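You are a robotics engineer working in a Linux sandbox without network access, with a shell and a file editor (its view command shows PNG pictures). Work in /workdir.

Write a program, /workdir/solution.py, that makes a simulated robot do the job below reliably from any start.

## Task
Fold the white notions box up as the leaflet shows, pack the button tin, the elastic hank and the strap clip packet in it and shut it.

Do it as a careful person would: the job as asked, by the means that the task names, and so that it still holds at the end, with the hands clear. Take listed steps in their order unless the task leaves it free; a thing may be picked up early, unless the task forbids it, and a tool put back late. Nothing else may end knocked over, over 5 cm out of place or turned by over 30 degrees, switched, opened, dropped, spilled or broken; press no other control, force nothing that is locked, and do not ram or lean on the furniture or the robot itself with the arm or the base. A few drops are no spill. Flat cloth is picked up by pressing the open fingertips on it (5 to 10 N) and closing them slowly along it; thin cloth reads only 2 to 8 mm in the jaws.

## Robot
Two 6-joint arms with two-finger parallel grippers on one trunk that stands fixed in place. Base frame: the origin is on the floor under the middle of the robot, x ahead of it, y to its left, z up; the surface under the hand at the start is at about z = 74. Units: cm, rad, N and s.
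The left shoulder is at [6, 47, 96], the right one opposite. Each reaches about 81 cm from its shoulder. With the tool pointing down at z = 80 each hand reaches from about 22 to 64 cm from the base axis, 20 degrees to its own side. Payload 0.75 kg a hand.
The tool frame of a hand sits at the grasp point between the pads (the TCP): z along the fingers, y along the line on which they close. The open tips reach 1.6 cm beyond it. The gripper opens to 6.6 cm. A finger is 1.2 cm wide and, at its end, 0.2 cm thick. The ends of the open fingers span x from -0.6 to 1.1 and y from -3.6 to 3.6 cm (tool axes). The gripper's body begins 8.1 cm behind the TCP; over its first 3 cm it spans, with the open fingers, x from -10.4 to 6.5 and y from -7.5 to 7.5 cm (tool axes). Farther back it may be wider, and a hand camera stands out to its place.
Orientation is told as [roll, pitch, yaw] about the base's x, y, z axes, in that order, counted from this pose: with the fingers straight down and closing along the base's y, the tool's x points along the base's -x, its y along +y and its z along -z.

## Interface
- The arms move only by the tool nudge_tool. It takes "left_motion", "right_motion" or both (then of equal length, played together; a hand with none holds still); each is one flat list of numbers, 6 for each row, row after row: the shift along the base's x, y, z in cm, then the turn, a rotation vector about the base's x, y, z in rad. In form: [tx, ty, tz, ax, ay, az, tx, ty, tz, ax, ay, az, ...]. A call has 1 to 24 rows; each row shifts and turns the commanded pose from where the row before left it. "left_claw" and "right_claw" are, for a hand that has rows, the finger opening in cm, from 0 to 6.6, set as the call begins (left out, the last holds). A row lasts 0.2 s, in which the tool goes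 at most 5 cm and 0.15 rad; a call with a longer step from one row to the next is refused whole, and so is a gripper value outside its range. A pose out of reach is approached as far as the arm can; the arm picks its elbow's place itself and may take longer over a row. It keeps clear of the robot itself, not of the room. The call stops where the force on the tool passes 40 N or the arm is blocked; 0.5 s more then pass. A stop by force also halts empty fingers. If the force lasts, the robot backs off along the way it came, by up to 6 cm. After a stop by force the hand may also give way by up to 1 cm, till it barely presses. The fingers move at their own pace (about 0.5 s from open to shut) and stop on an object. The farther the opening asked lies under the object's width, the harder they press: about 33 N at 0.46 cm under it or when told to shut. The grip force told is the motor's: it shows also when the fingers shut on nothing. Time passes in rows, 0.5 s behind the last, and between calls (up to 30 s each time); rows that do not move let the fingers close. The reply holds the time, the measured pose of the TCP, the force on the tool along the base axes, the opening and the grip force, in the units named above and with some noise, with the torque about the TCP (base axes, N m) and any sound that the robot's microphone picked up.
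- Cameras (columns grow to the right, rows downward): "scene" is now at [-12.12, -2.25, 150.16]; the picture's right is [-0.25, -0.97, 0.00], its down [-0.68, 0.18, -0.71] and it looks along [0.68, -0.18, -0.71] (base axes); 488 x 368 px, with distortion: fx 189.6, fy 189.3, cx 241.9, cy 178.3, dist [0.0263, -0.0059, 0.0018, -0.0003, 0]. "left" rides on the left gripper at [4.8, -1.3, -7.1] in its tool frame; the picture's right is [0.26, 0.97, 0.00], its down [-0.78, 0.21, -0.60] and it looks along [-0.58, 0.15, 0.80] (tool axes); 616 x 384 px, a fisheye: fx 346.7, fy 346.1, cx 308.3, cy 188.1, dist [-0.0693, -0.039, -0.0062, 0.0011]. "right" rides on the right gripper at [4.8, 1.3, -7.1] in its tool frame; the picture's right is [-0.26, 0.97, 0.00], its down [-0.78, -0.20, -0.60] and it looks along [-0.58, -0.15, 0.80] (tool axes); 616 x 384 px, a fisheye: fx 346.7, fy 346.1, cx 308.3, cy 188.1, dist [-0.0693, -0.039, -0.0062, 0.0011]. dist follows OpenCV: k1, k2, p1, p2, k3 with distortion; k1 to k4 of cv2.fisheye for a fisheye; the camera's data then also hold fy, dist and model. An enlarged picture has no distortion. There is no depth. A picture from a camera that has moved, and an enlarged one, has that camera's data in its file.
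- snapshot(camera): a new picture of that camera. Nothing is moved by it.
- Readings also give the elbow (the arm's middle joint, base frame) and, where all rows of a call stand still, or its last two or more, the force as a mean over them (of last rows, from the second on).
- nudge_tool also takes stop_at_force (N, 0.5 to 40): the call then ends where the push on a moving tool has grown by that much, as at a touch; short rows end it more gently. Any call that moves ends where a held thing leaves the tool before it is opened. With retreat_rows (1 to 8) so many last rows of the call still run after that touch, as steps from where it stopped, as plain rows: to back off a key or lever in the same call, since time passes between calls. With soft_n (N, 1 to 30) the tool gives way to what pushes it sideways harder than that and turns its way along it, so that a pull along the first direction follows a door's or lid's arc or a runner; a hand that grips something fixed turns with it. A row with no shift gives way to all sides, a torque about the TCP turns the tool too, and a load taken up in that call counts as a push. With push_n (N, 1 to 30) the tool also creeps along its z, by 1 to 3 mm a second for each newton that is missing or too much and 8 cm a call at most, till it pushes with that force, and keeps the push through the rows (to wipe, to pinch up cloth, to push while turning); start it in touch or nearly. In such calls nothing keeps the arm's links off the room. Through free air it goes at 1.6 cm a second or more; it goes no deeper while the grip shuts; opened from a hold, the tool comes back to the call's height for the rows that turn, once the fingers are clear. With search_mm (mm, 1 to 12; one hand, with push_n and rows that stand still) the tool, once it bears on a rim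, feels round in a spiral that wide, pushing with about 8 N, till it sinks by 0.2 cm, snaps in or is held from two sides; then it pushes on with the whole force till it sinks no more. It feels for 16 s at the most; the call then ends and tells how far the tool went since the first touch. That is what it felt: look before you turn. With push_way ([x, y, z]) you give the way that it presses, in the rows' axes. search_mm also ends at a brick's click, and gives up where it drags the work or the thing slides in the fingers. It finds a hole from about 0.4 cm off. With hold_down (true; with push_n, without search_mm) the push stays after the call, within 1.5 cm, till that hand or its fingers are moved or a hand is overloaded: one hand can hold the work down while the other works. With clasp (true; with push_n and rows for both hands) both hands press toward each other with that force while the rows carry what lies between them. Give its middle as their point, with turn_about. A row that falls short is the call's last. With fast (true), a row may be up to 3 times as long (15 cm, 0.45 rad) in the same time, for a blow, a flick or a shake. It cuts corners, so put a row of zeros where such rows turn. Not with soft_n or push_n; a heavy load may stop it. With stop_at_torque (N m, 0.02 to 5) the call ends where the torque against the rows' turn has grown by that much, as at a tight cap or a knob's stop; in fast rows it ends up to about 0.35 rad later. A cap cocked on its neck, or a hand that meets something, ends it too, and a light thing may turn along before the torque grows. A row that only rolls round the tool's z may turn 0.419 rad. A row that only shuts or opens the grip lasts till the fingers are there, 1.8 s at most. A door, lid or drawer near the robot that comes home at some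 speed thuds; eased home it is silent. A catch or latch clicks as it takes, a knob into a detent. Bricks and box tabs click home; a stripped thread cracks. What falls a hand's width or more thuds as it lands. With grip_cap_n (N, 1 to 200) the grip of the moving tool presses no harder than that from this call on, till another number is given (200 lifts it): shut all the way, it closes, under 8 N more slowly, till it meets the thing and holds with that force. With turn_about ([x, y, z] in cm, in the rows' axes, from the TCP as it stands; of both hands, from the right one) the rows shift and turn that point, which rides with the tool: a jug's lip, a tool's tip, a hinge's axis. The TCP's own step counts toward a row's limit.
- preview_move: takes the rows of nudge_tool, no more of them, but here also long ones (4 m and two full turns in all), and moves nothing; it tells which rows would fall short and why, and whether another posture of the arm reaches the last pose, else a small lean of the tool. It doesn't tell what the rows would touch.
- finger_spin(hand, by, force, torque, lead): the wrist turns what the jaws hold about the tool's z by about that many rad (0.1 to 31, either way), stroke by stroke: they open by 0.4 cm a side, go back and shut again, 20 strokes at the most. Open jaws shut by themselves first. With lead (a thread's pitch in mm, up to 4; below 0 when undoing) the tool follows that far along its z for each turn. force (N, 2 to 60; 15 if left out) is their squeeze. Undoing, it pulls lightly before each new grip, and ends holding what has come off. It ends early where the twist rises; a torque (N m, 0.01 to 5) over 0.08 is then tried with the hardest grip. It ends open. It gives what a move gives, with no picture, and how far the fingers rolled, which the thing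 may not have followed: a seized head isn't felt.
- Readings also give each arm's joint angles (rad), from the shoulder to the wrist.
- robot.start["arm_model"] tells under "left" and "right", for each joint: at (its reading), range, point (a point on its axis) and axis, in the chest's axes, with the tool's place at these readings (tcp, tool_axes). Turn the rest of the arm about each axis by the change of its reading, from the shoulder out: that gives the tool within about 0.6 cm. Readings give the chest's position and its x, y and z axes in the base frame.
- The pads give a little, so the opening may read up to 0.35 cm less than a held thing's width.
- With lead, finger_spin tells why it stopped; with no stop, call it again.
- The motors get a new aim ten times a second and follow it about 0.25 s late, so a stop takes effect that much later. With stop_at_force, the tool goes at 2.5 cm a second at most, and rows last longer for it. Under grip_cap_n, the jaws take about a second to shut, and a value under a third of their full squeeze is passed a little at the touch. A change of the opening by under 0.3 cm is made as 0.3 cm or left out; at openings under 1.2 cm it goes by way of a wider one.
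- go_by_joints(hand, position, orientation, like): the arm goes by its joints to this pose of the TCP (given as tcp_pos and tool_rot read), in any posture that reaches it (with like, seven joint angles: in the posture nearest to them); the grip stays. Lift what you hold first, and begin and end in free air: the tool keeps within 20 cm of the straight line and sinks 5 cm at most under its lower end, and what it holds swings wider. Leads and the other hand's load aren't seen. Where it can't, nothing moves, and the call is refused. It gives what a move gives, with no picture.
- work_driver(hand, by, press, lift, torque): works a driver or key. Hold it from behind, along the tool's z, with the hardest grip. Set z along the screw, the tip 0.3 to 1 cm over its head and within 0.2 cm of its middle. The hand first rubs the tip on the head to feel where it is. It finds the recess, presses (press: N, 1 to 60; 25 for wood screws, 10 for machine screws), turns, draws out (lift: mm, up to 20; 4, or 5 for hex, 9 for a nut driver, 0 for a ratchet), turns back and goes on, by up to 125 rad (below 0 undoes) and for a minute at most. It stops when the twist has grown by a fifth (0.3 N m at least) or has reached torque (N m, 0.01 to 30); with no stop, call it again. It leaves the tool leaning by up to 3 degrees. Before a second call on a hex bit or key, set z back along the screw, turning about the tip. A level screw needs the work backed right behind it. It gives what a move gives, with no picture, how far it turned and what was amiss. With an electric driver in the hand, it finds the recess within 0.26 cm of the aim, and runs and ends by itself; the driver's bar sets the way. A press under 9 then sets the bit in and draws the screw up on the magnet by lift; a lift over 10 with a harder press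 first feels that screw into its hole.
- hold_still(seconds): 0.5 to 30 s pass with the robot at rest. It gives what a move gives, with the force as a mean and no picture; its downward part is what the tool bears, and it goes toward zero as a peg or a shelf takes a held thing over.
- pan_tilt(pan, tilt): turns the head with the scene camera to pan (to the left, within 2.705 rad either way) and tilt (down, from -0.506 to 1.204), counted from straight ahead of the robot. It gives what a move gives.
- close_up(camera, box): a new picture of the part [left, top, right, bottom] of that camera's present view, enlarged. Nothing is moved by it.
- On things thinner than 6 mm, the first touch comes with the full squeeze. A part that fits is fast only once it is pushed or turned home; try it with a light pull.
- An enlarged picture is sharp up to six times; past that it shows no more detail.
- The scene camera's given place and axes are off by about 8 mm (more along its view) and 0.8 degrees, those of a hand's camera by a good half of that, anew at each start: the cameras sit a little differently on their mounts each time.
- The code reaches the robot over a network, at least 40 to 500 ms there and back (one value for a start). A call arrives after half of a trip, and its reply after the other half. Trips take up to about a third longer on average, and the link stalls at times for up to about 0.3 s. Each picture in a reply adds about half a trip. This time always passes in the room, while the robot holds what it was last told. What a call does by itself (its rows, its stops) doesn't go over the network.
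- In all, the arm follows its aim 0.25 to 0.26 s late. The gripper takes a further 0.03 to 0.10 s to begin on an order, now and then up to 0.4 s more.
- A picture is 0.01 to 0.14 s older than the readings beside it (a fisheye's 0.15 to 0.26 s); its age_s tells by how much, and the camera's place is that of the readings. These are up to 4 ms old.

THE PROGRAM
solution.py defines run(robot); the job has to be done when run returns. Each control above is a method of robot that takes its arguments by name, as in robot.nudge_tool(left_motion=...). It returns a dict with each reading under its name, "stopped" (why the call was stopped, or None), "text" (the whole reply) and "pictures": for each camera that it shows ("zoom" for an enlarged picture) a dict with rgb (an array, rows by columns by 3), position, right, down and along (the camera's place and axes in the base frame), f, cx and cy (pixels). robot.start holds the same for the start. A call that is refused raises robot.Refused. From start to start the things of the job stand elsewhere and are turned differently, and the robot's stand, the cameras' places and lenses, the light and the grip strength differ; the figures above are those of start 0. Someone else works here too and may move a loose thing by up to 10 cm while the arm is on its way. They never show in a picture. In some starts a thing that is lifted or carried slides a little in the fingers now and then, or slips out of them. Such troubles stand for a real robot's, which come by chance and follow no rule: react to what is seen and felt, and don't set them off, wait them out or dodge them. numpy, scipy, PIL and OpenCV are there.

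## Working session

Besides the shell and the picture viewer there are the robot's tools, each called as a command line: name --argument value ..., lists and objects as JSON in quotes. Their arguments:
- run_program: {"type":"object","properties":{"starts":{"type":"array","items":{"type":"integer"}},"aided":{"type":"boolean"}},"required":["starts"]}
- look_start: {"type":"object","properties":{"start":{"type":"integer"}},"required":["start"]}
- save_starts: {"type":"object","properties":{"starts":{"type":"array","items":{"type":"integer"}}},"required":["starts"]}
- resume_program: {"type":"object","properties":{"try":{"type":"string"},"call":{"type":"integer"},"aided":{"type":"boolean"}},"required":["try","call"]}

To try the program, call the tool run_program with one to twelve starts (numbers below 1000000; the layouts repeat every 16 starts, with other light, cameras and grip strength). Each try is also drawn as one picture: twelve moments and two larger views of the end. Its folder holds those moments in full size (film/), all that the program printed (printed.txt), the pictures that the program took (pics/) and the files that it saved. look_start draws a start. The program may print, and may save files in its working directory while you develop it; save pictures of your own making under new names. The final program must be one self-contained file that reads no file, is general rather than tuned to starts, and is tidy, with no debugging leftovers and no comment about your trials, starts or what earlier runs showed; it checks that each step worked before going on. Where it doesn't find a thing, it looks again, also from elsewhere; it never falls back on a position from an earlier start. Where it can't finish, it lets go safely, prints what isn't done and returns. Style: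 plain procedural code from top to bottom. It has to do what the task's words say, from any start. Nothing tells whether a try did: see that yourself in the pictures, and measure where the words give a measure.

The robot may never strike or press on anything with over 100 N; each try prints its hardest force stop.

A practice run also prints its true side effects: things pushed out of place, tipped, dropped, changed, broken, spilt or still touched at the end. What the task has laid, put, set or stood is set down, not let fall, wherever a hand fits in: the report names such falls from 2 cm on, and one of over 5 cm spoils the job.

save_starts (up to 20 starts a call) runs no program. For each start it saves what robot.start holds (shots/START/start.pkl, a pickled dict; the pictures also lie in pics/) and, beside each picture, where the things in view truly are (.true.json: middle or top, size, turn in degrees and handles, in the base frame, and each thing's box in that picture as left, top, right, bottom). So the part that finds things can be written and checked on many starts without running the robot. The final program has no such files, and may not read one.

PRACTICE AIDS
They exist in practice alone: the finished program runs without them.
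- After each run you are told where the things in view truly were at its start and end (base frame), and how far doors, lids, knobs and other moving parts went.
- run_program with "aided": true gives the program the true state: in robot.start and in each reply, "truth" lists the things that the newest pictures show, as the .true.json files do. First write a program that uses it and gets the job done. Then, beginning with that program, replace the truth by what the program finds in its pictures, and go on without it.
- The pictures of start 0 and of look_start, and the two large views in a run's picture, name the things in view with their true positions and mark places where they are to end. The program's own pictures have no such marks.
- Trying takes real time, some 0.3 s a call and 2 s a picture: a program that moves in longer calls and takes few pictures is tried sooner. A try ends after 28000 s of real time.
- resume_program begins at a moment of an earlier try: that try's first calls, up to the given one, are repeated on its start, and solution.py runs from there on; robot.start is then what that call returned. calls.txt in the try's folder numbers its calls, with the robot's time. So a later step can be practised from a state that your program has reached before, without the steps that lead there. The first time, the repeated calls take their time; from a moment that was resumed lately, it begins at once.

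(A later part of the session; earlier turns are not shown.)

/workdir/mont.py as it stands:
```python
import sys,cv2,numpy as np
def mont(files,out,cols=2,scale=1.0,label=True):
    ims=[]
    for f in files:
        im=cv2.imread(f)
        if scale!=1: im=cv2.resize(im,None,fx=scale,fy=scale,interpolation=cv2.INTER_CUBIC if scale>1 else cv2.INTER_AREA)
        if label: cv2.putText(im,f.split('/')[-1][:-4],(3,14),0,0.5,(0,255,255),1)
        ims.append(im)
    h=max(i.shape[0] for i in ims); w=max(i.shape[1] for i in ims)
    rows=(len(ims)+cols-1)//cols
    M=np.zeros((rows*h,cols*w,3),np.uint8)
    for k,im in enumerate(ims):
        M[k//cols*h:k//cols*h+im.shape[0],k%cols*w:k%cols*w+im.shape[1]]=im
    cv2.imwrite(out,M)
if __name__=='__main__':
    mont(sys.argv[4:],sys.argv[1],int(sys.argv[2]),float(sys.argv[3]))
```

```bash
cd /workdir && sed -n 140,200p runs/104_start61/log.txt | cut -c1-200; echo; grep -n -B30 -A3 'Again' runs/104_start63/log.txt | cut -c1-200; ls runs/104_start61 | head -100 | tr '\n' ' '; cat dev/lib.py; cat dev/misfit.py
```

```text
[333] POOR FIT right share 0.72 n 62 shows False t 1.2
[333] fit  right share 0.72 n 62 sur 1.0 place [37.73  3.34] 0.3 FS=87 NS=91 FFE=86 NFE=86 FBE=89 NBE=86 FW=90 WT=82 IW=98 nwing=22
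[333]  true FS=89 NS=89 FFE=86? NFE=86? FBE=87 NBE=85 FW=52? WT=82 IW=97 nwing=22 | box [38.1, 3.5] 1 
[335] fit  right share 0.96 n 78 sur 1.3 place [37.7   3.31] 0.3 FS=87 NS=91 FFE=86 NFE=86 FBE=89 NBE=86 FW=90 WT=82 IW=98 nwing=22
[335]  true FS=89 NS=89 FFE=86? NFE=86? FBE=87 NBE=85 FW=52? WT=82 IW=97 nwing=22 | box [38.1, 3.5] 1 
[344] POOR FIT right share 0.76 n 71 shows False t 1.1
[346] POOR FIT scene share 0.65 n 147 shows True t 1.5
[346] fit  scene share 0.65 n 147 sur 0.7 place [37.72  3.37] 0.3 FS=87 NS=91 FFE=86 NFE=86 FBE=89 NBE=86 FW=92 WT=82 IW=98 nwing=18
[346]  true FS=89 NS=89 FFE=86? NFE=86? FBE=87 NBE=85 FW=52? WT=82 IW=97 nwing=96 | box [38.1, 3.5] 1 
[346] POOR FIT right share 0.75 n 63 shows False t 1.2
[346] fit  right share 0.76 n 71 sur 0.8 place [37.92  3.32] 0.3 FS=87 NS=91 FFE=86 NFE=86 FBE=89 NBE=86 FW=90 WT=82 IW=98 nwing=104
[346]  true FS=89 NS=89 FFE=86? NFE=86? FBE=87 NBE=85 FW=52? WT=82 IW=97 nwing=96 | box [38.1, 3.5] 1 
[348] POOR FIT right share 0.84 n 70 shows False t 1.1
[348] fit  right share 0.84 n 70 sur 1.2 place [37.85  3.35] 0.3 FS=87 NS=91 FFE=86 NFE=86 FBE=89 NBE=86 FW=90 WT=82 IW=98 nwing=96
[348]  true FS=89 NS=89 FFE=86? NFE=86? FBE=87 NBE=85 FW=52? WT=82 IW=97 nwing=96 | box [38.1, 3.5] 1 
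[350] fit  right share 0.86 n 75 sur 1.4 place [37.66  3.26] 0.4 FS=87 NS=91 FFE=86 NFE=86 FBE=89 NBE=86 FW=90 WT=82 IW=98 nwing=96
[350]  true FS=89 NS=89 FFE=86? NFE=86? FBE=87 NBE=85 FW=52? WT=82 IW=97 nwing=96 | box [38.1, 3.5] 1 
[352] POOR FIT right share 0.65 n 41 shows False t 0.8
[354] POOR FIT scene share 0.66 n 152 shows False t 1.3
[354] fit  scene share 0.66 n 152 sur 0.5 place [37.69  3.35] 0.3 FS=87 NS=91 FFE=86 NFE=86 FBE=89 NBE=86 FW=92 WT=82 IW=98 nwing=18
[354]  true FS=89 NS=89 FFE=86? NFE=86? FBE=87 NBE=85 FW=52? WT=82 IW=97 nwing=96 | box [38.1, 3.5] 1 
[354] POOR FIT right share 0.53 n 31 shows False t 0.8
[354] fit  right share 0.65 n 41 sur 1.0 place [37.65  3.29] 0.4 FS=87 NS=91 FFE=86 NFE=86 FBE=89 NBE=86 FW=90 WT=82 IW=98 nwing=103
[354]  true FS=89 NS=89 FFE=86? NFE=86? FBE=87 NBE=85 FW=52? WT=82 IW=97 nwing=96 | box [38.1, 3.5] 1 
[356] POOR FIT right share 0.99 n 68 shows False t 1.2
[356] fit  right share 0.99 n 68 sur 1.2 place [37.66  3.25] 0.4 FS=87 NS=91 FFE=86 NFE=86 FBE=89 NBE=86 FW=90 WT=82 IW=98 nwing=93
[356]  true FS=89 NS=89 FFE=86? NFE=86? FBE=87 NBE=85 FW=52? WT=82 IW=97 nwing=96 | box [38.1, 3.5] 1 
[357] POOR FIT scene share 0.70 n 166 shows True t 1.4
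[359] POOR FIT scene share 0.68 n 185 shows True t 1.4
[359] fit  scene share 0.68 n 185 sur 0.3 place [37.62  3.34] 0.4 FS=87 NS=91 FFE=86 NFE=86 FBE=89 NBE=86 FW=90 WT=82 IW=98 nwing=98
[359]  true FS=89 NS=89 FFE=86? NFE=86? FBE=87 NBE=85 FW=52? WT=82 IW=97 nwing=96 | box [38.1, 3.5] 1 
[359] POOR FIT scene share 0.64 n 174 shows True t 1.4
[359] fit  scene share 0.70 n 166 sur 1.0 place [37.62  3.31] 0.4 FS=87 NS=91 FFE=86 NFE=86 FBE=89 NBE=87 FW=90 WT=82 IW=98 nwing=57
[359]  true FS=89 NS=89 FFE=86? NFE=86? FBE=87 NBE=85 FW=52? WT=82 IW=97 nwing=96 | box [38.1, 3.5] 1 
Again: the near wing is not to be seen
[367] fit  scene share 0.84 n 327 sur 0.8 place [37.67  3.32] 0.3 FS=88 NS=91 FFE=86 NFE=86 FBE=88 NBE=86 FW=92 WT=83 IW=98 nwing=57
[367]  true FS=89? NS=89? FFE=90 NFE=90 FBE=87? NBE=85 FW=89 WT=82 IW=97 nwing=96 | box [38.1, 3.5] 1 
=== slide_box at call 367 t 679
   true button tin [-0.37 24.71] -90.0 75.0 0 believed [-0.74 24.48]
   true elastic hank [ 9.65 25.64] -114.0 74.9 0 believed [ 9.35 25.59]
   true strap clip packet [  5.38 -52.6 ] -87.0 75.0 0 believed [  5.79 -52.04]
=== fold_wings_and_flap at call 368 t 682
[377] POOR FIT right share 0.68 n 57 shows False t 1.1
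[379] POOR FIT scene share 0.66 n 147 shows True t 1.4
[379] fit  scene share 0.66 n 147 sur 1.0 place [37.59  3.48] 0.3 FS=88 NS=91 FFE=86 NFE=86 FBE=88 NBE=86 FW=93 WT=83 IW=98 nwing=19
[379]  true FS=89 NS=89 FFE=90? NFE=90? FBE=87 NBE=85 FW=89? WT=82 IW=97 nwing=96 | box [38.0, 3.7] 1 
[379] POOR FIT right share 0.68 n 57 shows False t 1.2
[379] fit  right share 0.68 n 57 sur 0.5 place [37.66  3.46] 0.3 FS=88 NS=91 FFE=86 NFE=86 FBE=88 NBE=86 FW=92 WT=83 IW=98 nwing=70
[379]  true FS=89 NS=89 FFE=90? NFE=90? FBE=87 NBE=85 FW=89? WT=82 IW=97 nwing=96 | box [38.0, 3.7] 1 
[381] POOR FIT right share 0.68 n 57 shows False t 1.3
[383] POOR FIT scene share 0.69 n 190 shows True t 1.4
[383] fit  scene share 0.69 n 190 sur 1.0 place [37.59  3.46] 0.3 FS=88 NS=91 FFE=86 NFE=86 FBE=88 NBE=86 FW=92 WT=83 IW=98 nwing=98
[383]  true FS=89 NS=89 FFE=90? NFE=90? FBE=87 NBE=85 FW=89? WT=82 IW=97 nwing=96 | box [38.0, 3.7] 1 
[383] POOR FIT right share 0.68 n 58 shows False t 1.2
[383] fit  right share 0.68 n 58 sur 0.6 place [37.59  3.46] 0.3 FS=88 NS=91 FFE=86 NFE=86 FBE=88 NBE=86 FW=92 WT=83 IW=98 nwing=37
[383]  true FS=89 NS=89 FFE=90? NFE=90? FBE=87 NBE=85 FW=89? WT=82 IW=97 nwing=96 | box [38.0, 3.7] 1 
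[385] fit  right share 0.87 n 71 sur 0.6 place [37.58  3.45] 0.3 FS=88 NS=91 FFE=86 NFE=86 FBE=88 NBE=86 FW=92 WT=83 IW=98 nwing=48
[385]  true FS=89 NS=89 FFE=90? NFE=90? FBE=87 NBE=85 FW=89? WT=82 IW=97 nwing=96 | box [38.0, 3.7] 1 
[393] fit  right share 0.90 n 66 sur 0.5 place [37.68  3.51] 0.4 FS=88 NS=91 FFE=86 NFE=86 FBE=88 NBE=86 FW=92 WT=83 IW=98 nwing=98
[393]  true FS=89 NS=89 FFE=90? NFE=90? FBE=87 NBE=85 FW=89? WT=82 IW=97 nwing=98 | box [38.0, 3.7] 1 
[395] POOR FIT right share 0.80 n 68 shows False t 1.1

91-=== fold_front at call 236 t 450
92-[240] fit  left share 0.92 n 128 sur 1.9 place [38.58  3.77] 5.9 FS=88 NS=87 FFE=86 NFE=84 FBE=93 NBE=87 IW=2
93-[240]  true FS=88 NS=88 FFE=85 NFE=84 FBE=92 NBE=84 | box [38.4, 3.3] 6 
94-[250] fit  left share 0.88 n 131 sur 0.7 place [38.79  3.7 ] 5.7 FS=88 NS=87 FFE=86 NFE=84 FBE=93 NBE=87 WT=23 IW=2
95-[250]  true FS=88 NS=88 FFE=85 NFE=84 FBE=92 NBE=84 WT=22 IW=3 | box [38.5, 3.2] 5 
96-[262] fit  left share 0.89 n 122 sur 0.8 place [38.71  3.59] 5.4 FS=87 NS=87 FFE=86 NFE=84 FBE=93 NBE=87 FW=52 WT=29
97-[262]  true FS=87 NS=86 FFE=86 NFE=84 FBE=92 NBE=84 FW=52 WT=24 IW=4 | box [38.5, 3.2] 5 
98-   TEXT heard: click, click
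99-=== fold_wings_and_flap at call 279 t 541
100-[289] fit  right share 0.98 n 89 sur 1.3 place [38.66  3.18] 5.0 FS=87 NS=87 FFE=86 NFE=84 FBE=93 NBE=87 FW=90 WT=82 IW=98
101-[289]  true FS=89 NS=89 FFE=86? NFE=84? FBE=92 NBE=84 FW=52? WT=81 IW=98 | box [38.5, 3.3] 5 
102-[298] fit  right share 0.98 n 90 sur 1.1 place [38.8   3.19] 5.8 FS=87 NS=87 FFE=86 NFE=84 FBE=93 NBE=87 FW=90 WT=82 IW=98 nwing=16
103-[298]  true FS=89 NS=89 FFE=86? NFE=84? FBE=92 NBE=84 FW=52? WT=81 IW=98 nwing=17 | box [38.2, 3.5] 6 
104-[307] POOR FIT right share 0.75 n 78 shows False t 1.3
105-[309] fit  scene share 0.80 n 211 sur 1.1 place [38.34  3.58] 6.8 FS=87 NS=91 FFE=86 NFE=84 FBE=93 NBE=86 FW=92 WT=82 IW=98 nwing=99
106-[309]  true FS=89 NS=89 FFE=86? NFE=84? FBE=92 NBE=84 FW=52? WT=81 IW=98 nwing=97 | box [38.1, 3.5] 7 
107-[309] POOR FIT right share 0.76 n 79 shows False t 1.2
108-[309] fit  right share 0.75 n 78 sur 0.7 place [38.66  3.25] 6.3 FS=87 NS=87 FFE=86 NFE=84 FBE=93 NBE=87 FW=90 WT=82 IW=98 nwing=105
109-[309]  true FS=89 NS=89 FFE=86? NFE=84? FBE=92 NBE=84 FW=52? WT=81 IW=98 nwing=97 | box [38.1, 3.5] 7 
110-[311] POOR FIT right share 0.83 n 80 shows False t 1.2
111-[311] fit  right share 0.83 n 80 sur 1.9 place [38.46  3.25] 6.5 FS=87 NS=87 FFE=86 NFE=84 FBE=93 NBE=87 FW=90 WT=82 IW=98 nwing=98
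112-[311]  true FS=89 NS=89 FFE=86? NFE=84? FBE=92 NBE=84 FW=52? WT=81 IW=98 nwing=97 | box [38.1, 3.5] 7 
113-[313] fit  right share 0.80 n 66 sur 1.3 place [38.38  3.18] 6.6 FS=87 NS=87 FFE=86 NFE=84 FBE=93 NBE=87 FW=90 WT=82 IW=98 nwing=73
114-[313]  true FS=89 NS=89 FFE=86? NFE=84? FBE=92 NBE=84 FW=52? WT=81 IW=98 nwing=97 | box [38.1, 3.5] 7 
115-[315] POOR FIT right share 0.93 n 38 shows False t 1.2
116-[317] POOR FIT right share 0.97 n 73 shows False t 1.2
117-[317] fit  right share 0.97 n 73 sur 2.0 place [38.32  3.12] 6.6 FS=87 NS=87 FFE=86 NFE=84 FBE=93 NBE=87 FW=90 WT=82 IW=98 nwing=93
118-[317]  true FS=89 NS=89 FFE=86? NFE=84? FBE=92 NBE=84 FW=52? WT=81 IW=98 nwing=97 | box [38.1, 3.6] 7 
119-[318] fit  scene share 0.79 n 235 sur 3.1 place [38.27  3.34] 6.6 FS=87 NS=90 FFE=86 NFE=84 FBE=93 NBE=87 FW=91 WT=82 IW=98 nwing=99
120-[318]  true FS=89 NS=89 FFE=86? NFE=84? FBE=92 NBE=84 FW=52? WT=81 IW=98 nwing=97 | box [38.1, 3.6] 7 
121:Again: the near wing is not to be seen
122-[326] fit  scene share 0.89 n 412 sur 1.0 place [38.2   3.49] 6.7 FS=88 NS=91 FFE=86 NFE=84 FBE=92 NBE=85 FW=94 WT=82 IW=98 nwing=99
123-[326]  true FS=89? NS=89? FFE=90 NFE=90 FBE=92? NBE=84 FW=89 WT=81 IW=98 nwing=97 | box [38.1, 3.7] 7 
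124-=== slide_box at call 326 t 622
calls.txt film film.png fit_004.pkl fit_014.pkl fit_024.pkl fit_063.pkl fit_068.pkl fit_070.pkl fit_075.pkl fit_087.pkl fit_089.pkl fit_091.pkl fit_093.pkl fit_095.pkl fit_097.pkl fit_110.pkl fit_120.pkl fit_129.pkl fit_138.pkl fit_140.pkl fit_144.pkl fit_154.pkl fit_156.pkl fit_160.pkl fit_170.pkl fit_174.pkl fit_184.pkl fit_196.pkl fit_206.pkl fit_210.pkl fit_220.pkl fit_233.pkl fit_235.pkl fit_243.pkl fit_245.pkl fit_249.pkl fit_251.pkl fit_259.pkl fit_261.pkl fit_265.pkl fit_275.pkl fit_285.pkl fit_312.pkl fit_314.pkl fit_316.pkl fit_318.pkl fit_320.pkl fit_329.pkl fit_331.pkl fit_333.pkl fit_335.pkl fit_344.pkl fit_346.pkl fit_348.pkl fit_350.pkl fit_352.pkl fit_354.pkl fit_356.pkl fit_357.pkl fit_359.pkl fit_367.pkl fit_377.pkl fit_379.pkl fit_381.pkl fit_383.pkl fit_385.pkl fit_393.pkl fit_395.pkl fit_397.pkl fit_401.pkl fit_413.pkl fit_421.pkl fit_423.pkl fit_436.pkl fit_445.pkl fit_453.pkl fit_455.pkl fit_463.pkl fit_481.pkl fit_483.pkl fit_502.pkl fit_504.pkl fit_524.pkl fit_526.pkl fit_542.pkl fit_559.pkl fit_561.pkl fit_582.pkl fold_ears_156.pkl fold_front_261.pkl fold_sides_78.pkl fold_wings_and_flap_303.pkl fold_wings_and_flap_368.pkl log.txt ov_004_scene.jpg ov_014_left.jpg ov_024_right.jpg ov_063_scene.jpg ov_068_scene.jpg import glob,pickle,sys
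_src=''.join(open(f).read() for f in sorted(glob.glob('/workdir/src/*.py')))
exec(_src)
np.set_printoptions(precision=2,suppress=True,linewidth=200)
import glob,re,sys
for pre in sys.argv[1:]:
  tot=0
  for d in sorted(glob.glob(f'/workdir/runs/{pre}_*')):
    L=open(d+'/log.txt').read().split('\n'); last={}
    for a,b in zip(L,L[1:]):
        if ' fit ' in a and ' true ' in b:
            tot+=1
            f=dict((k,int(v)) for k,v in re.findall(r'(\w+)=(-?\d+)',a)); t=dict((k,int(v)) for k,v in re.findall(r'(\w+)=(-?\d+)(?![\d?])',b))
            bad={k:(f.get(k,0),t.get(k,0)) for k in set(f)|set(t) if abs(f.get(k,0)-t.get(k,0))>12 and k+'=' in b and not re.search(k+r'=-?\d+\?',b) and abs(f.get(k,0)-last.get(k,0))>8}
            last=f
            if bad: print(d.split('/')[-1],a.split('place')[0],bad)
  print(pre,tot)
```

```bash
cd /workdir && ls -t runs/*/pics/*zoom.png | tail -20; ls pics | head -30
```

```text
runs/105_start111/pics/444_zoom.png
runs/105_start111/pics/445_zoom.png
runs/105_start111/pics/446_zoom.png
runs/105_start111/pics/447_zoom.png
runs/105_start111/pics/449_zoom.png
runs/105_start111/pics/466_zoom.png
runs/105_start111/pics/468_zoom.png
runs/105_start111/pics/476_zoom.png
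runs/105_start111/pics/478_zoom.png
runs/105_start111/pics/483_zoom.png
runs/105_start111/pics/485_zoom.png
runs/105_start111/pics/502_zoom.png
runs/105_start111/pics/504_zoom.png
runs/105_start111/pics/526_zoom.png
runs/105_start111/pics/528_zoom.png
runs/105_start111/pics/544_zoom.png
runs/105_start111/pics/546_zoom.png
runs/105_start111/pics/563_zoom.png
runs/105_start111/pics/565_zoom.png
runs/105_start111/pics/586_zoom.png
```

```bash
cd /workdir && ls runs/104_start61/ov_3[3-5]* runs/104_start63/ov_3[01]*; python3 mont.py tmp/m.png 2 1.0 runs/104_start61/ov_346_right.jpg runs/104_start61/ov_348_right.jpg runs/104_start61/ov_350_right.jpg runs/104_start61/ov_354_right.jpg runs/104_start61/ov_356_right.jpg runs/104_start61/ov_359_scene.jpg; cat dev/dbg*.py 2>/dev/null | head -120; ls dev
```

```text
runs/104_start61/ov_331_poor.jpg
runs/104_start61/ov_333_poor.jpg
runs/104_start61/ov_333_right.jpg
runs/104_start61/ov_333_scene.jpg
runs/104_start61/ov_335_right.jpg
runs/104_start61/ov_344_poor.jpg
runs/104_start61/ov_346_poor.jpg
runs/104_start61/ov_346_right.jpg
runs/104_start61/ov_346_scene.jpg
runs/104_start61/ov_348_poor.jpg
runs/104_start61/ov_348_right.jpg
runs/104_start61/ov_350_right.jpg
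runs/104_start61/ov_352_poor.jpg
runs/104_start61/ov_354_poor.jpg
runs/104_start61/ov_354_right.jpg
runs/104_start61/ov_354_scene.jpg
runs/104_start61/ov_356_poor.jpg
runs/104_start61/ov_356_right.jpg
runs/104_start61/ov_357_poor.jpg
runs/104_start61/ov_359_poor.jpg
runs/104_start61/ov_359_scene.jpg
runs/104_start63/ov_307_poor.jpg
runs/104_start63/ov_309_poor.jpg
runs/104_start63/ov_309_right.jpg
runs/104_start63/ov_309_scene.jpg
runs/104_start63/ov_311_poor.jpg
runs/104_start63/ov_311_right.jpg
runs/104_start63/ov_313_right.jpg
runs/104_start63/ov_315_poor.jpg
runs/104_start63/ov_317_poor.jpg
runs/104_start63/ov_317_right.jpg
runs/104_start63/ov_318_scene.jpg
import pickle, time, builtins, traceback
_log=open('log.txt','w')
def print(*a,**k):
    builtins.print(*a,**k,file=_log); _log.flush()
np.set_printoptions(precision=2, suppress=True, linewidth=200)
TN={'far side':'left side','near side':'right side','far front ear':'left front ear','near front ear':'right front ear','far back ear':'left back ear','near back ear':'right back ear','far wing':'left lid wing','near wing':'right lid wing','flap':'lid flap'}
D=SimpleNamespace(truth={},fresh=set(),n=0,calls=0)
_note=note
def note(r):
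    D.calls+=1
    if r.get('truth') and r.get('pictures'):
        D.fresh=set()
        for t in r['truth']:
            n=t['name'].replace('white notions box','B'); D.truth[n]=t; D.fresh.add(n)
    if r.get('stopped'): print('   STOP',r['stopped'][:100],'@',' '.join(f'{f.name}:{f.lineno}' for f in traceback.extract_stack()[-7:-2] if f.name not in ('drive','glide','follow','play','f','work_at','run')))
    for l in r.get('text','').split('\n'):
        if l and not l.startswith(('stops so far','left_','right_','time_s','chest','head','left joints','right joints')) and l!='taken' and 'times; it has' not in l and not r.get('stopped'): print('   TEXT',l[:200])
    return _note(r)
def tfold(n):
    t=D.truth.get('B '+TN.get(n,n)); return t['now'] if t else 0.0
def tplace():
    t=D.truth['B']; return np.array([t['centre'][0],t['centre'][1],wrap(np.radians(t['yaw']-180))])
def ab(n): return ''.join(w[0] for w in n.split()).upper() if ' ' in n else n
AB={n:ab(n) for n in NAMES}; AB['far wing']='fwing'; AB['near wing']='nwing'
def tstr(): return ' '.join(f"{AB[n]}={tfold(n):.0f}{'' if 'B '+TN.get(n,n) in D.fresh else '?'}" for n in NAMES[1:] if abs(tfold(n))>1.5)
def angles(tag=''):
    if 'B' not in D.truth: return
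    t=D.truth['B']
    print(f'[{D.calls-1}]',tag,tstr(),'| box',t['centre'][:2],round(np.degrees(tplace()[2])),t['tilt'] or '')
def use_truth(doubt=1.0):
    for n in NAMES[1:]:
        if abs(tfold(n))>1 or abs(fold(n))>1: expect(n,tfold(n),doubt if 'B '+TN.get(n,n) in D.fresh else 6)
def show(h,tag='',pt=TIP):
    p,R=pose_now(h); a=pose_aimed(h)
    print(f"[{D.calls-1}] {tag} {h} tip",in_box(p+R@pt),'off',(p+R@pt-a[0]-a[1]@pt)@box_axes(),'F',np.array(S.reading[h+'_force']).round(0),'w',opening(h))
def overlay(fit,name=None):
    im=fit.picture['rgb'][:,:,::-1].copy()
    if fit.count:
        for u,g in zip(fit.at,fit.good): cv2.circle(im,tuple(u.round().astype(int)),1,(0,0,255) if g else (255,128,0),-1)
    D.n+=1; cv2.imwrite(f'ov_{D.calls-1:03d}_{name or fit.picture["source"]}.jpg',im)
def report(fit,tag=''):
    overlay(fit)
    if fit.count: print(f'[{D.calls-1}] fit',tag,fit.picture['source'],f'share {fit.share:.2f} n {fit.count} sur {fit.surprise:.1f} place',fit.x[:2],f'{np.degrees(fit.x[2]):.1f}',' '.join(f"{AB[n]}={np.degrees(fit.x[FOLDS][k]):.0f}" for k,n in enumerate(NAMES) if abs(fit.x[FOLDS][k])>.03 and (D.only is None or AB[n] in D.only)))
    else: print('fit failed',tag)
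def peek(pt=(0,0,2),half=14,tag=''):
    p=take_close(at_box(pt),half); angles(tag); return p
def dlook(h,reach=12,tag=''):
    p=take(h); use_truth(); f=fit_box(p,S.x,reach); report(f,tag)
    if f.share>.5: accept(f)
    return f
def setup(robot):
    S.robot=robot; note(robot.start); reset_belief(); S.arm={h:load_arm(h) for h in HANDS}
    for h in HANDS: start_from_here(h)
def save_state(name='state'):
    S.things=[None if t.place is None else t.place.copy() for t in THINGS]
    pickle.dump((S.x,S.cov,S.arm,{k:v for k,v in S.__dict__.items() if k not in('robot','reading','x','cov','arm')},D.truth,D.calls),open(f'{name}.pkl','wb'))
def load_state(robot,path):
    S.robot=robot; S.x,S.cov,S.arm,rest,D.truth,D.calls=pickle.load(open(path,'rb')); S.__dict__.update(rest); D.calls-=1; note(robot.start)
    if not hasattr(S,'holder'): S.holder=None
    if not S.white: S.white={k:np.exp([v[0],0,v[1]]) for k,v in pickle.load(open('/workdir/tmp/white.pkl','rb'))[path.rsplit('/',1)[0]].items()}
    for t,p in zip(THINGS,getattr(S,'things',[None]*3)): t.place=p
    for a in S.arm.values():
        if not hasattr(a,'push'): a.push,a.bend=np.zeros(3),np.zeros(6)
def dcalib(robot):
    setup(robot)
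    travel({h:(np.array([28,36*s,100.]),tool_axes([0,0,-1],[0,1,0])) for h,s in (('left',1),('right',-1))})
    note(robot.pan_tilt(pan=0.0,tilt=0.9)); take('scene')
    S.x[PLACE]=tplace()
    f=fit_box(take_close(at_box([0,-7,0]),32),S.x,30); report(f); accept(f)
    for h,s in (('left',1),('right',-1)):
        for k,(pt,fi,cl) in enumerate((([-3,4*s-3,10],[.2,-.35*s,-1],[s,.6,0]),([-6,6*s-4,8],[.05,-.1*s,-1],[0,1,0]),([0,4*s-4,8],[.3,-.5*s,-1],[s,-.4,0]))):
            travel({h:box_pose(pt,fi,cl)})
            p=take(h)
            if k==0: S.arm[h].mount=find_mount(h,p); print(S.arm[h].mount[0])
            f=fit_box(p,S.x,40); report(f); accept(f)
        travel({h:box_pose([-6,22*s,18],[0,0,-1],[s,.6,0])})
        print(h,np.degrees(S.x[OFFSET[h]]))

_accept=accept
def accept(fit):
    _accept(fit); report(fit)
    if 'B' in D.truth:
        angles(' true')
_best_fit=best_fit
def best_fit(picture,names=({},),tries=14):
    t=time.process_time(); x=(S.x.copy(),S.cov.copy()); f=_best_fit(picture,names,tries)
    ok=f.count and all(shows(f,n) for n in names[0])
    if f.share<.78 or not ok:
        print(f'[{D.calls-1}] POOR FIT {picture["source"]} share {f.share:.2f} n {f.count} shows {ok} t {time.process_time()-t:.1f}'); overlay(f,'poor')
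    pickle.dump((picture,x,S.arm,names,{n:tfold(n) for n in NAMES[1:]},D.truth.get('B')),open(f'fit_{D.calls-1:03d}.pkl','wb'))
    return f
D.peek=False
def trace(job,tag,pk=False):
    h=job.hand; o='right' if h=='left' else 'left'; point,out=section(job); w=opening(h)
    v=tip_now(h,finger_corner(job,w)*[1,-1,1])-point
    print(f'[{D.calls-1}]',tag,'tip',finger_place(job),f'in ({v@out:.2f},{v[2]:.2f}) w {w} g {S.reading[h+"_grasp_force"]}','F',np.array(S.reading[h+'_force']).round(0),'H',np.array(S.reading[o+'_force']).round(0))
    if pk or D.peek: take_close(section(job)[0],16); angles()
D.only=None
_tstr=tstr
def tstr(): return ' '.join(w for w in _tstr().split() if D.only is None or w.split('=')[0] in D.only)
D.P=12
an8.py
an8b.py
an8c.py
armerr.pkl
armerr.py
armfit.py
boxposes.npy
chroma.py
clear.py
dbg.py
e1.py
e10.py
e11.py
e12.py
e13.py
e14.py
e15.py
e16.py
e17.py
e18.py
e19.py
e2.py
e20.py
e200.py
e201.py
e202.py
e203.py
e204.py
e205.py
e206.py
e207.py
e208.py
e209.py
e21.py
e210.py
e211.py
e212.py
e213.py
e214.py
e22.py
e23.py
e24.py
e25.py
e26.py
e27.py
e28.py
e29.py
e3.py
e30.py
e31.py
e32.py
e33.py
e34.py
e35.py
e36.py
e37.py
e38.py
e39.py
e4.py
e40.py
e41.py
e42.py
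e43.py
e5.py
e6.py
e7.py
e8.py
e9.py
ears.py
edge.py
endviews.py
finger.pkl
fitdims.py
fitfinger.py
fitk.py
full.py
kin.py
lib.py
lib0.py
misfit.py
model.py
mount2.py
mountov.py
mounts.py
ortho.py
pinch.py
plot.py
reach.py
refit.py
refit2.py
refit_all.py
sides.py
t1.py
t_search.py
tail.py
things.py
things2.py
tips.py
vision.py
white.py
wings.py
```

View /workdir/tmp/m.png

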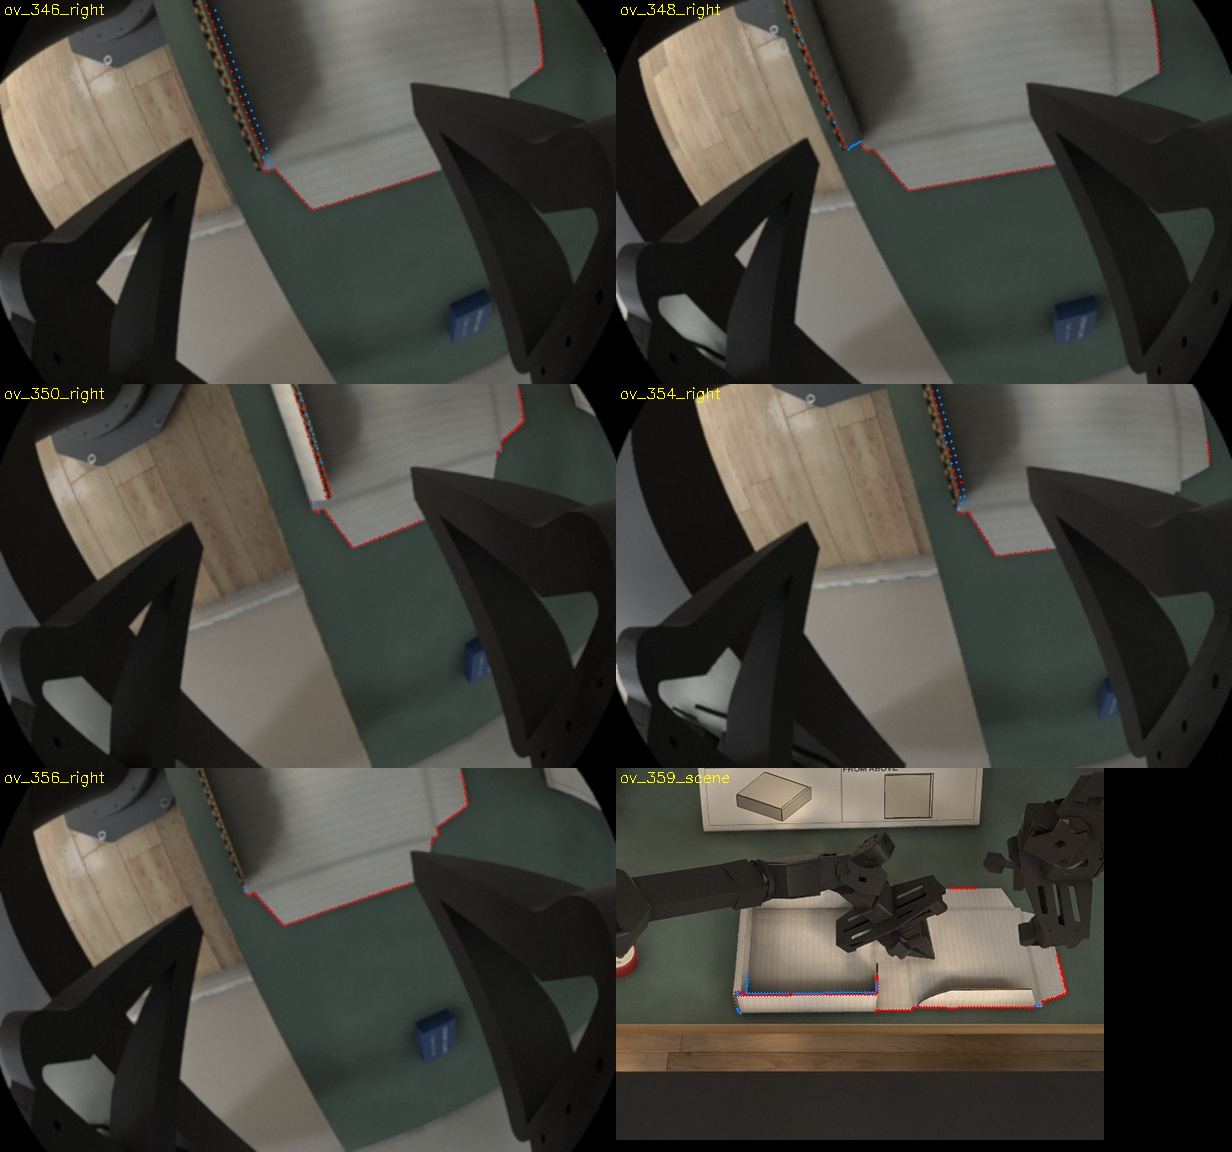

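```bash
cd /workdir && cat mk.sh build.sh dev/full.py ed.py; grep -n "def look_at_crease" -A5 src/f_crease.py; grep -n "far wing" src/j_lid.py; cat dev/clear.py | head -40
```

```text
#!/bin/bash
# mk.sh [python lines overriding RESUME/VERBOSE/UNTIL ...]
cd /workdir; (cat dev/full.py; echo "UNTIL='shut_lid'"; for l in "$@"; do echo "$l"; done) > tmp/exp.py; ./build.sh tmp/exp.py
#!/bin/bash
cd /workdir; cat src/*.py dev/dbg.py $1 dev/tail.py > solution.py; python3 -m py_compile solution.py
RESUME=None
VERBOSE=False
def _quiet():
    global trace,show,peek
    if not VERBOSE:
        trace=lambda *a,**k: None
        show=lambda *a,**k: None
        peek=lambda *a,**k: None
def titems():
    for it in THINGS:
        t=D.truth.get(it.name)
        if t and 'B' in D.truth: print('   true',it.name,(np.array(t['centre'][:2])-tplace()[:2])@turn(UP*tplace()[2])[:2,:2],t['yaw'],t['centre'][2],t.get('tilt'),'believed',None if it.place is None else in_box([*it.place[:2],0])[:2])
def _wrap(name,fn):
    def f(*a,**k):
        save_state(name+"_%d"%(D.calls-1)); print(f'=== {name} at call {D.calls-1} t {S.reading["time_s"]:.0f}')
        r=fn(*a,**k)
        if name in('pack_things','slide_box'): titems()
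        return r
    return f
STEPS=tuple((n,_wrap(f.__name__,f)) for n,f in STEPS)
slide_box=_wrap('slide_box',slide_box)
_full=run
def run(robot):
    global STEPS
    _quiet()
    if RESUME is None:
        _full(robot)
    else:
        load_state(robot,f'/workdir/runs/{RESUME[0]}/{RESUME[1]}.pkl')
        names=['slide_box','fold_sides','fold_ears','set_sides_upright','fold_front','fold_wings_and_flap','pack_things','shut_lid']
        first=RESUME[2] if len(RESUME)>2 else RESUME[1].rsplit('_',1)[0]
        k=names.index(first)
        if k==0: slide_box()
        for n,f in STEPS[max(0,k-1):names.index(UNTIL)]: work_at(f)
    print(f'=== end at call {D.calls-1} t {S.reading["time_s"]:.0f}')
    take_close(at_box([0,0,3]),16); angles('END'); titems()
def sub(path, old, new, count=1):
    path='/workdir/'+path
    s=open(path).read()
    assert old in s, (path, old)
    open(path,'w').write(s.replace(old,new,count))
def between(path, start, end, new):
    path='/workdir/'+path
    s=open(path).read()
    a=s.index(start); b=s.index(end,a+1) if end else len(s)
    open(path,'w').write(s[:a]+new+s[b:])
234:def look_at_crease(job, *angles):
235-    """Seen edge-on, a steep panel's edge is easily taken for its crease, so it needs a second view."""
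236-    views = (([0.5, 6.5], -8), ([-2.0, 9.0], 4), ([5.0, 9.0], -16), ([3.0, 10.0], 8), ([0.0, 14.0], -12))
237-    inspect(job.hand, [finger_pose(job, *view) for view in views], [{job.name: angle} for angle in angles], 1 + (angles[0] > 60))
238-
239-
11:    crease(crease_job('right', 'far wing', (7.7, -24), 3.45, (1, 0)), 91, 150)
exec(open('/workdir/dev/lib.py').read())
from scipy.optimize import nnls
import pickle, itertools
np.set_printoptions(precision=2,suppress=True,linewidth=200)
st=pickle.load(open('/workdir/shots/10/start.pkl','rb'))
S.robot=SimpleNamespace(start=st); S.reading=st; reset_belief(); S.arm={h:load_arm(h) for h in HANDS}
S.x[PLACE]=38,3.5,0
def gap(A,B):
    c=A.mean(0); A=A-c; B=B-c
    M=np.vstack([np.hstack([A.T,-B.T]),np.r_[np.full(len(A),300.),np.zeros(len(B))],np.r_[np.zeros(len(A)),np.full(len(B),300.)]])
    return nnls(M,np.array([0,0,0,300.,300.]),maxiter=500)[1]
def solids(hand,pose,w):
    q=posture(hand,pose)
    if q is None: return None
    p,R,_,pts=chain(hand,q)
    cube=np.array(block((-3,3),(-3,3),(-3,3)))
    return [np.array(s)@R.T+p for s in finger_solids(w)+HAND_BODY]+[np.vstack([pts[2]+cube,pts[4]+cube])]
def clearance(a,b):
    return min(gap(A,B) for A in a for B in b if np.linalg.norm(A.mean(0)-B.mean(0))<35)
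def pinch_pose(job,inward,height,roll,width):
    r=np.radians(roll)
    return finger_pose(job,[-inward+width*np.cos(r),height+width*np.sin(r)],roll,width)
def job_poses(job):
    a=OPEN-job.reach-.5
    return [(pinch_pose(job,a,.3,r,w),w) for r,w in ((-3,6.6),(22,5.5))]+[(finger_pose(job,p),6.6) for p in ([job.reach+1,6],[job.reach+1,0],[1,3],[-3,1.5],[0,6])]
def holder_pose(hand,spot,az,lean,roll):
    point=at_box([*spot,.3])
    away=turn(UP*np.radians(az))@unit((point-SHOULDER[hand])*[1,1,0])
    R=tool_axes(away*np.sin(np.radians(lean))-UP*np.cos(np.radians(lean)),np.cross(UP,away))@turn([0,0,np.radians(roll)])
    return tip_pose(point,R)
def search(jobs,hand,spots,azs=(0,),leans=(25,35),rolls=(0,90,-90,150,-150),top=8):
    W=[[solids(j.hand,p,w) for p,w in job_poses(j)] for j in jobs]
    for j in jobs: print(j.name,'ease',ease(j.hand,[p for p,w in job_poses(j)]))
    res=[]
    for spot,az,lean,roll in itertools.product(spots,azs,leans,rolls):
        pose=holder_pose(hand,spot,az,lean,roll); e=ease(hand,[pose])
        if e<.12: continue
        H=solids(hand,pose,0); low=min(s[:,2].min() for s in H[2:])-TABLE; xmin=min(s[:,0].min() for s in H[:6])
        c=[min(clearance(H,w) for w in Wj) for Wj in W]
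        res.append((min(c),c,spot,az,lean,roll,e,low,xmin))
```

View /workdir/runs/105_start108/film.png

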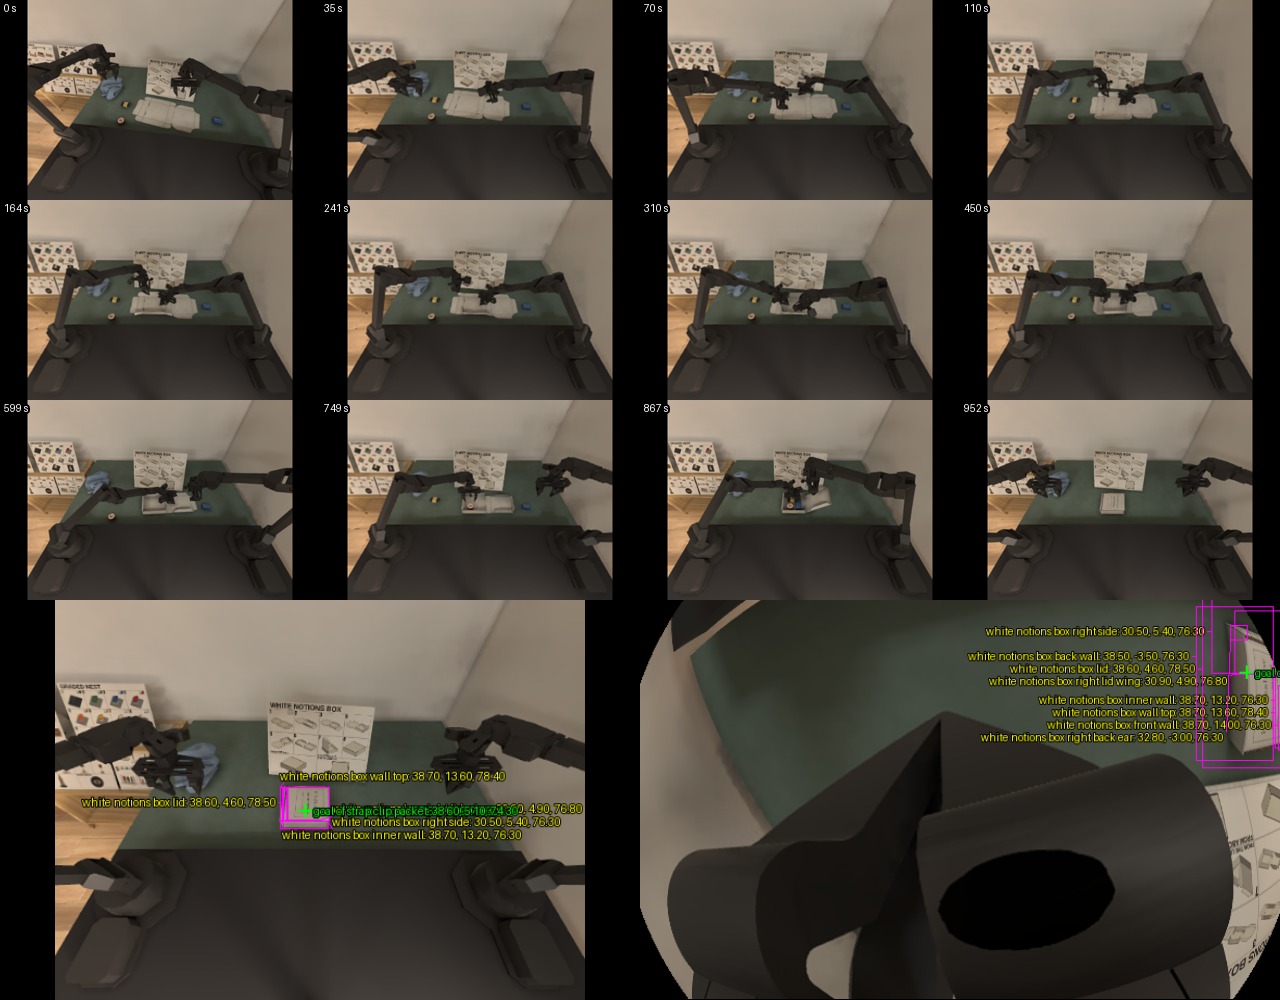

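```bash
cd /workdir && ls runs | head -8; ls runs/001_*/pics runs/002_*/pics 2>/dev/null | head -40; python3 mont.py tmp/m.png 2 1.0 $(ls runs/001_*/pics/*zoom.png | head -4)
```

```text
002_start1
003_start12
004_start10
005_start10
006_start10
007_start10
008_start10
008_start14
runs/002_start1/pics:
000_left.json
000_left.png
000_right.json
000_right.png
000_scene.json
000_scene.pngls: cannot access 'runs/001_*/pics/*zoom.png': No such file or directory
Traceback (most recent call last):
  File "/workdir/mont.py", line 16, in <module>
    mont(sys.argv[4:],sys.argv[1],int(sys.argv[2]),float(sys.argv[3]))
    ~~~~^^^^^^^^^^^^^^^^^^^^^^^^^^^^^^^^^^^^^^^^^^^^^^^^^^^^^^^^^^^^^^
  File "/workdir/mont.py", line 9, in mont
    h=max(i.shape[0] for i in ims); w=max(i.shape[1] for i in ims)
ValueError: max() iterable argument is empty
```

View /workdir/tmp/m.png

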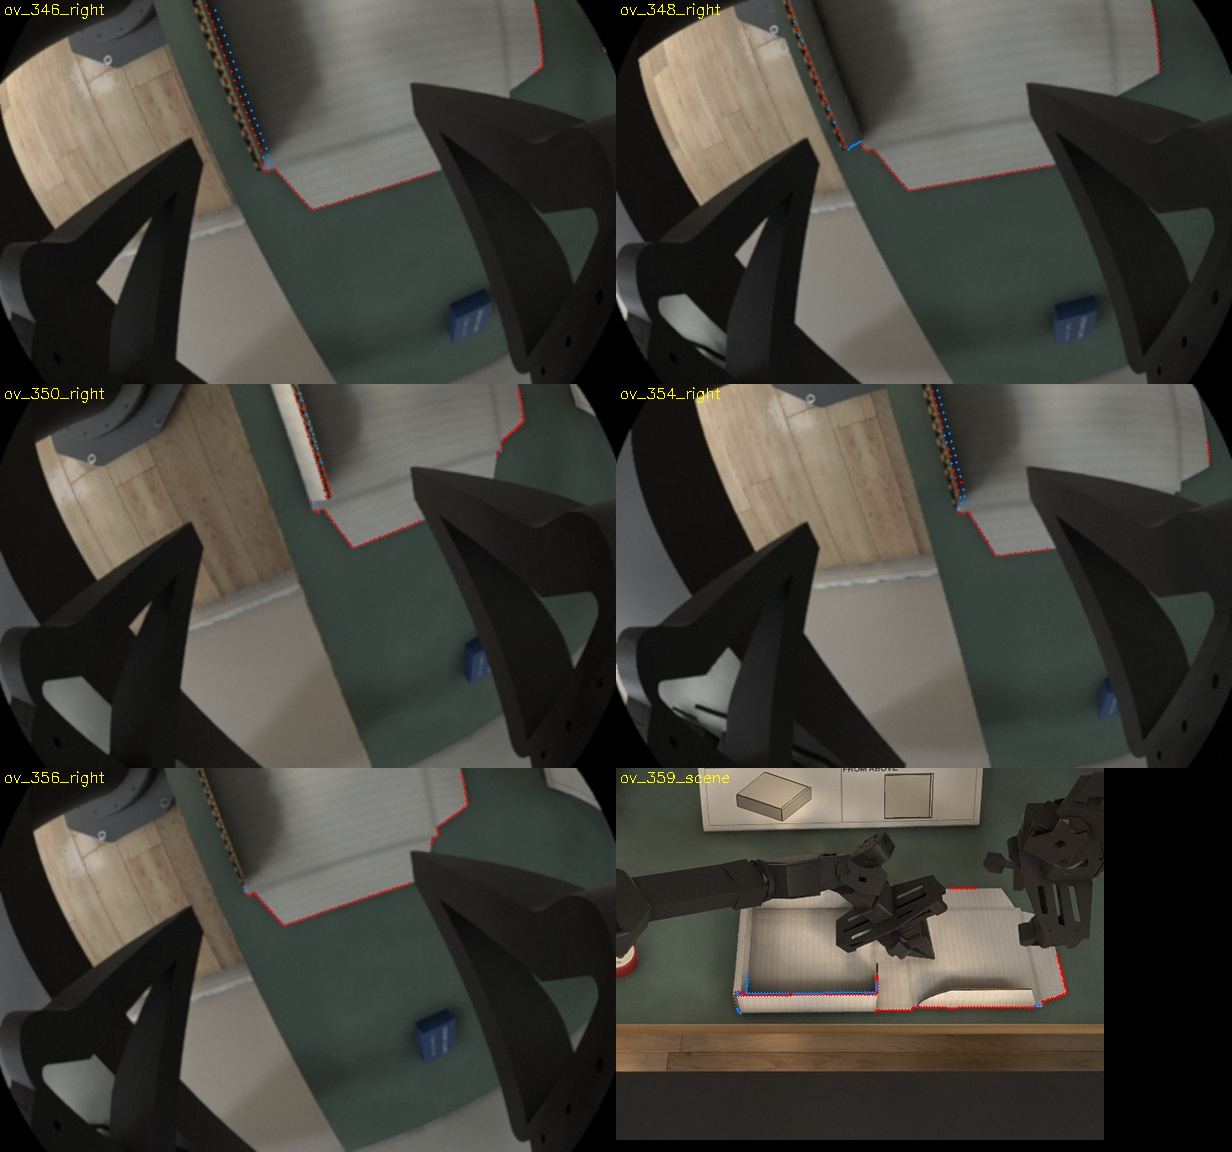

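```bash
cd /workdir && ls runs/00[3-6]_*/pics/*zoom.png | head -20; python3 mont.py tmp/m2.png 2 1.0 $(ls runs/00[3-4]_*/pics/*zoom.png | head -6)
```

```text
runs/003_start12/pics/004_zoom.png
runs/003_start12/pics/005_zoom.png
runs/004_start10/pics/004_zoom.png
runs/004_start10/pics/005_zoom.png
runs/004_start10/pics/006_zoom.png
runs/004_start10/pics/009_zoom.png
runs/004_start10/pics/010_zoom.png
runs/004_start10/pics/011_zoom.png
runs/004_start10/pics/012_zoom.png
runs/005_start10/pics/004_zoom.png
runs/005_start10/pics/005_zoom.png
runs/005_start10/pics/006_zoom.png
runs/005_start10/pics/007_zoom.png
runs/005_start10/pics/008_zoom.png
runs/005_start10/pics/009_zoom.png
runs/005_start10/pics/010_zoom.png
runs/006_start10/pics/009_zoom.png
runs/006_start10/pics/010_zoom.png
runs/006_start10/pics/013_zoom.png
runs/006_start10/pics/014_zoom.png
```

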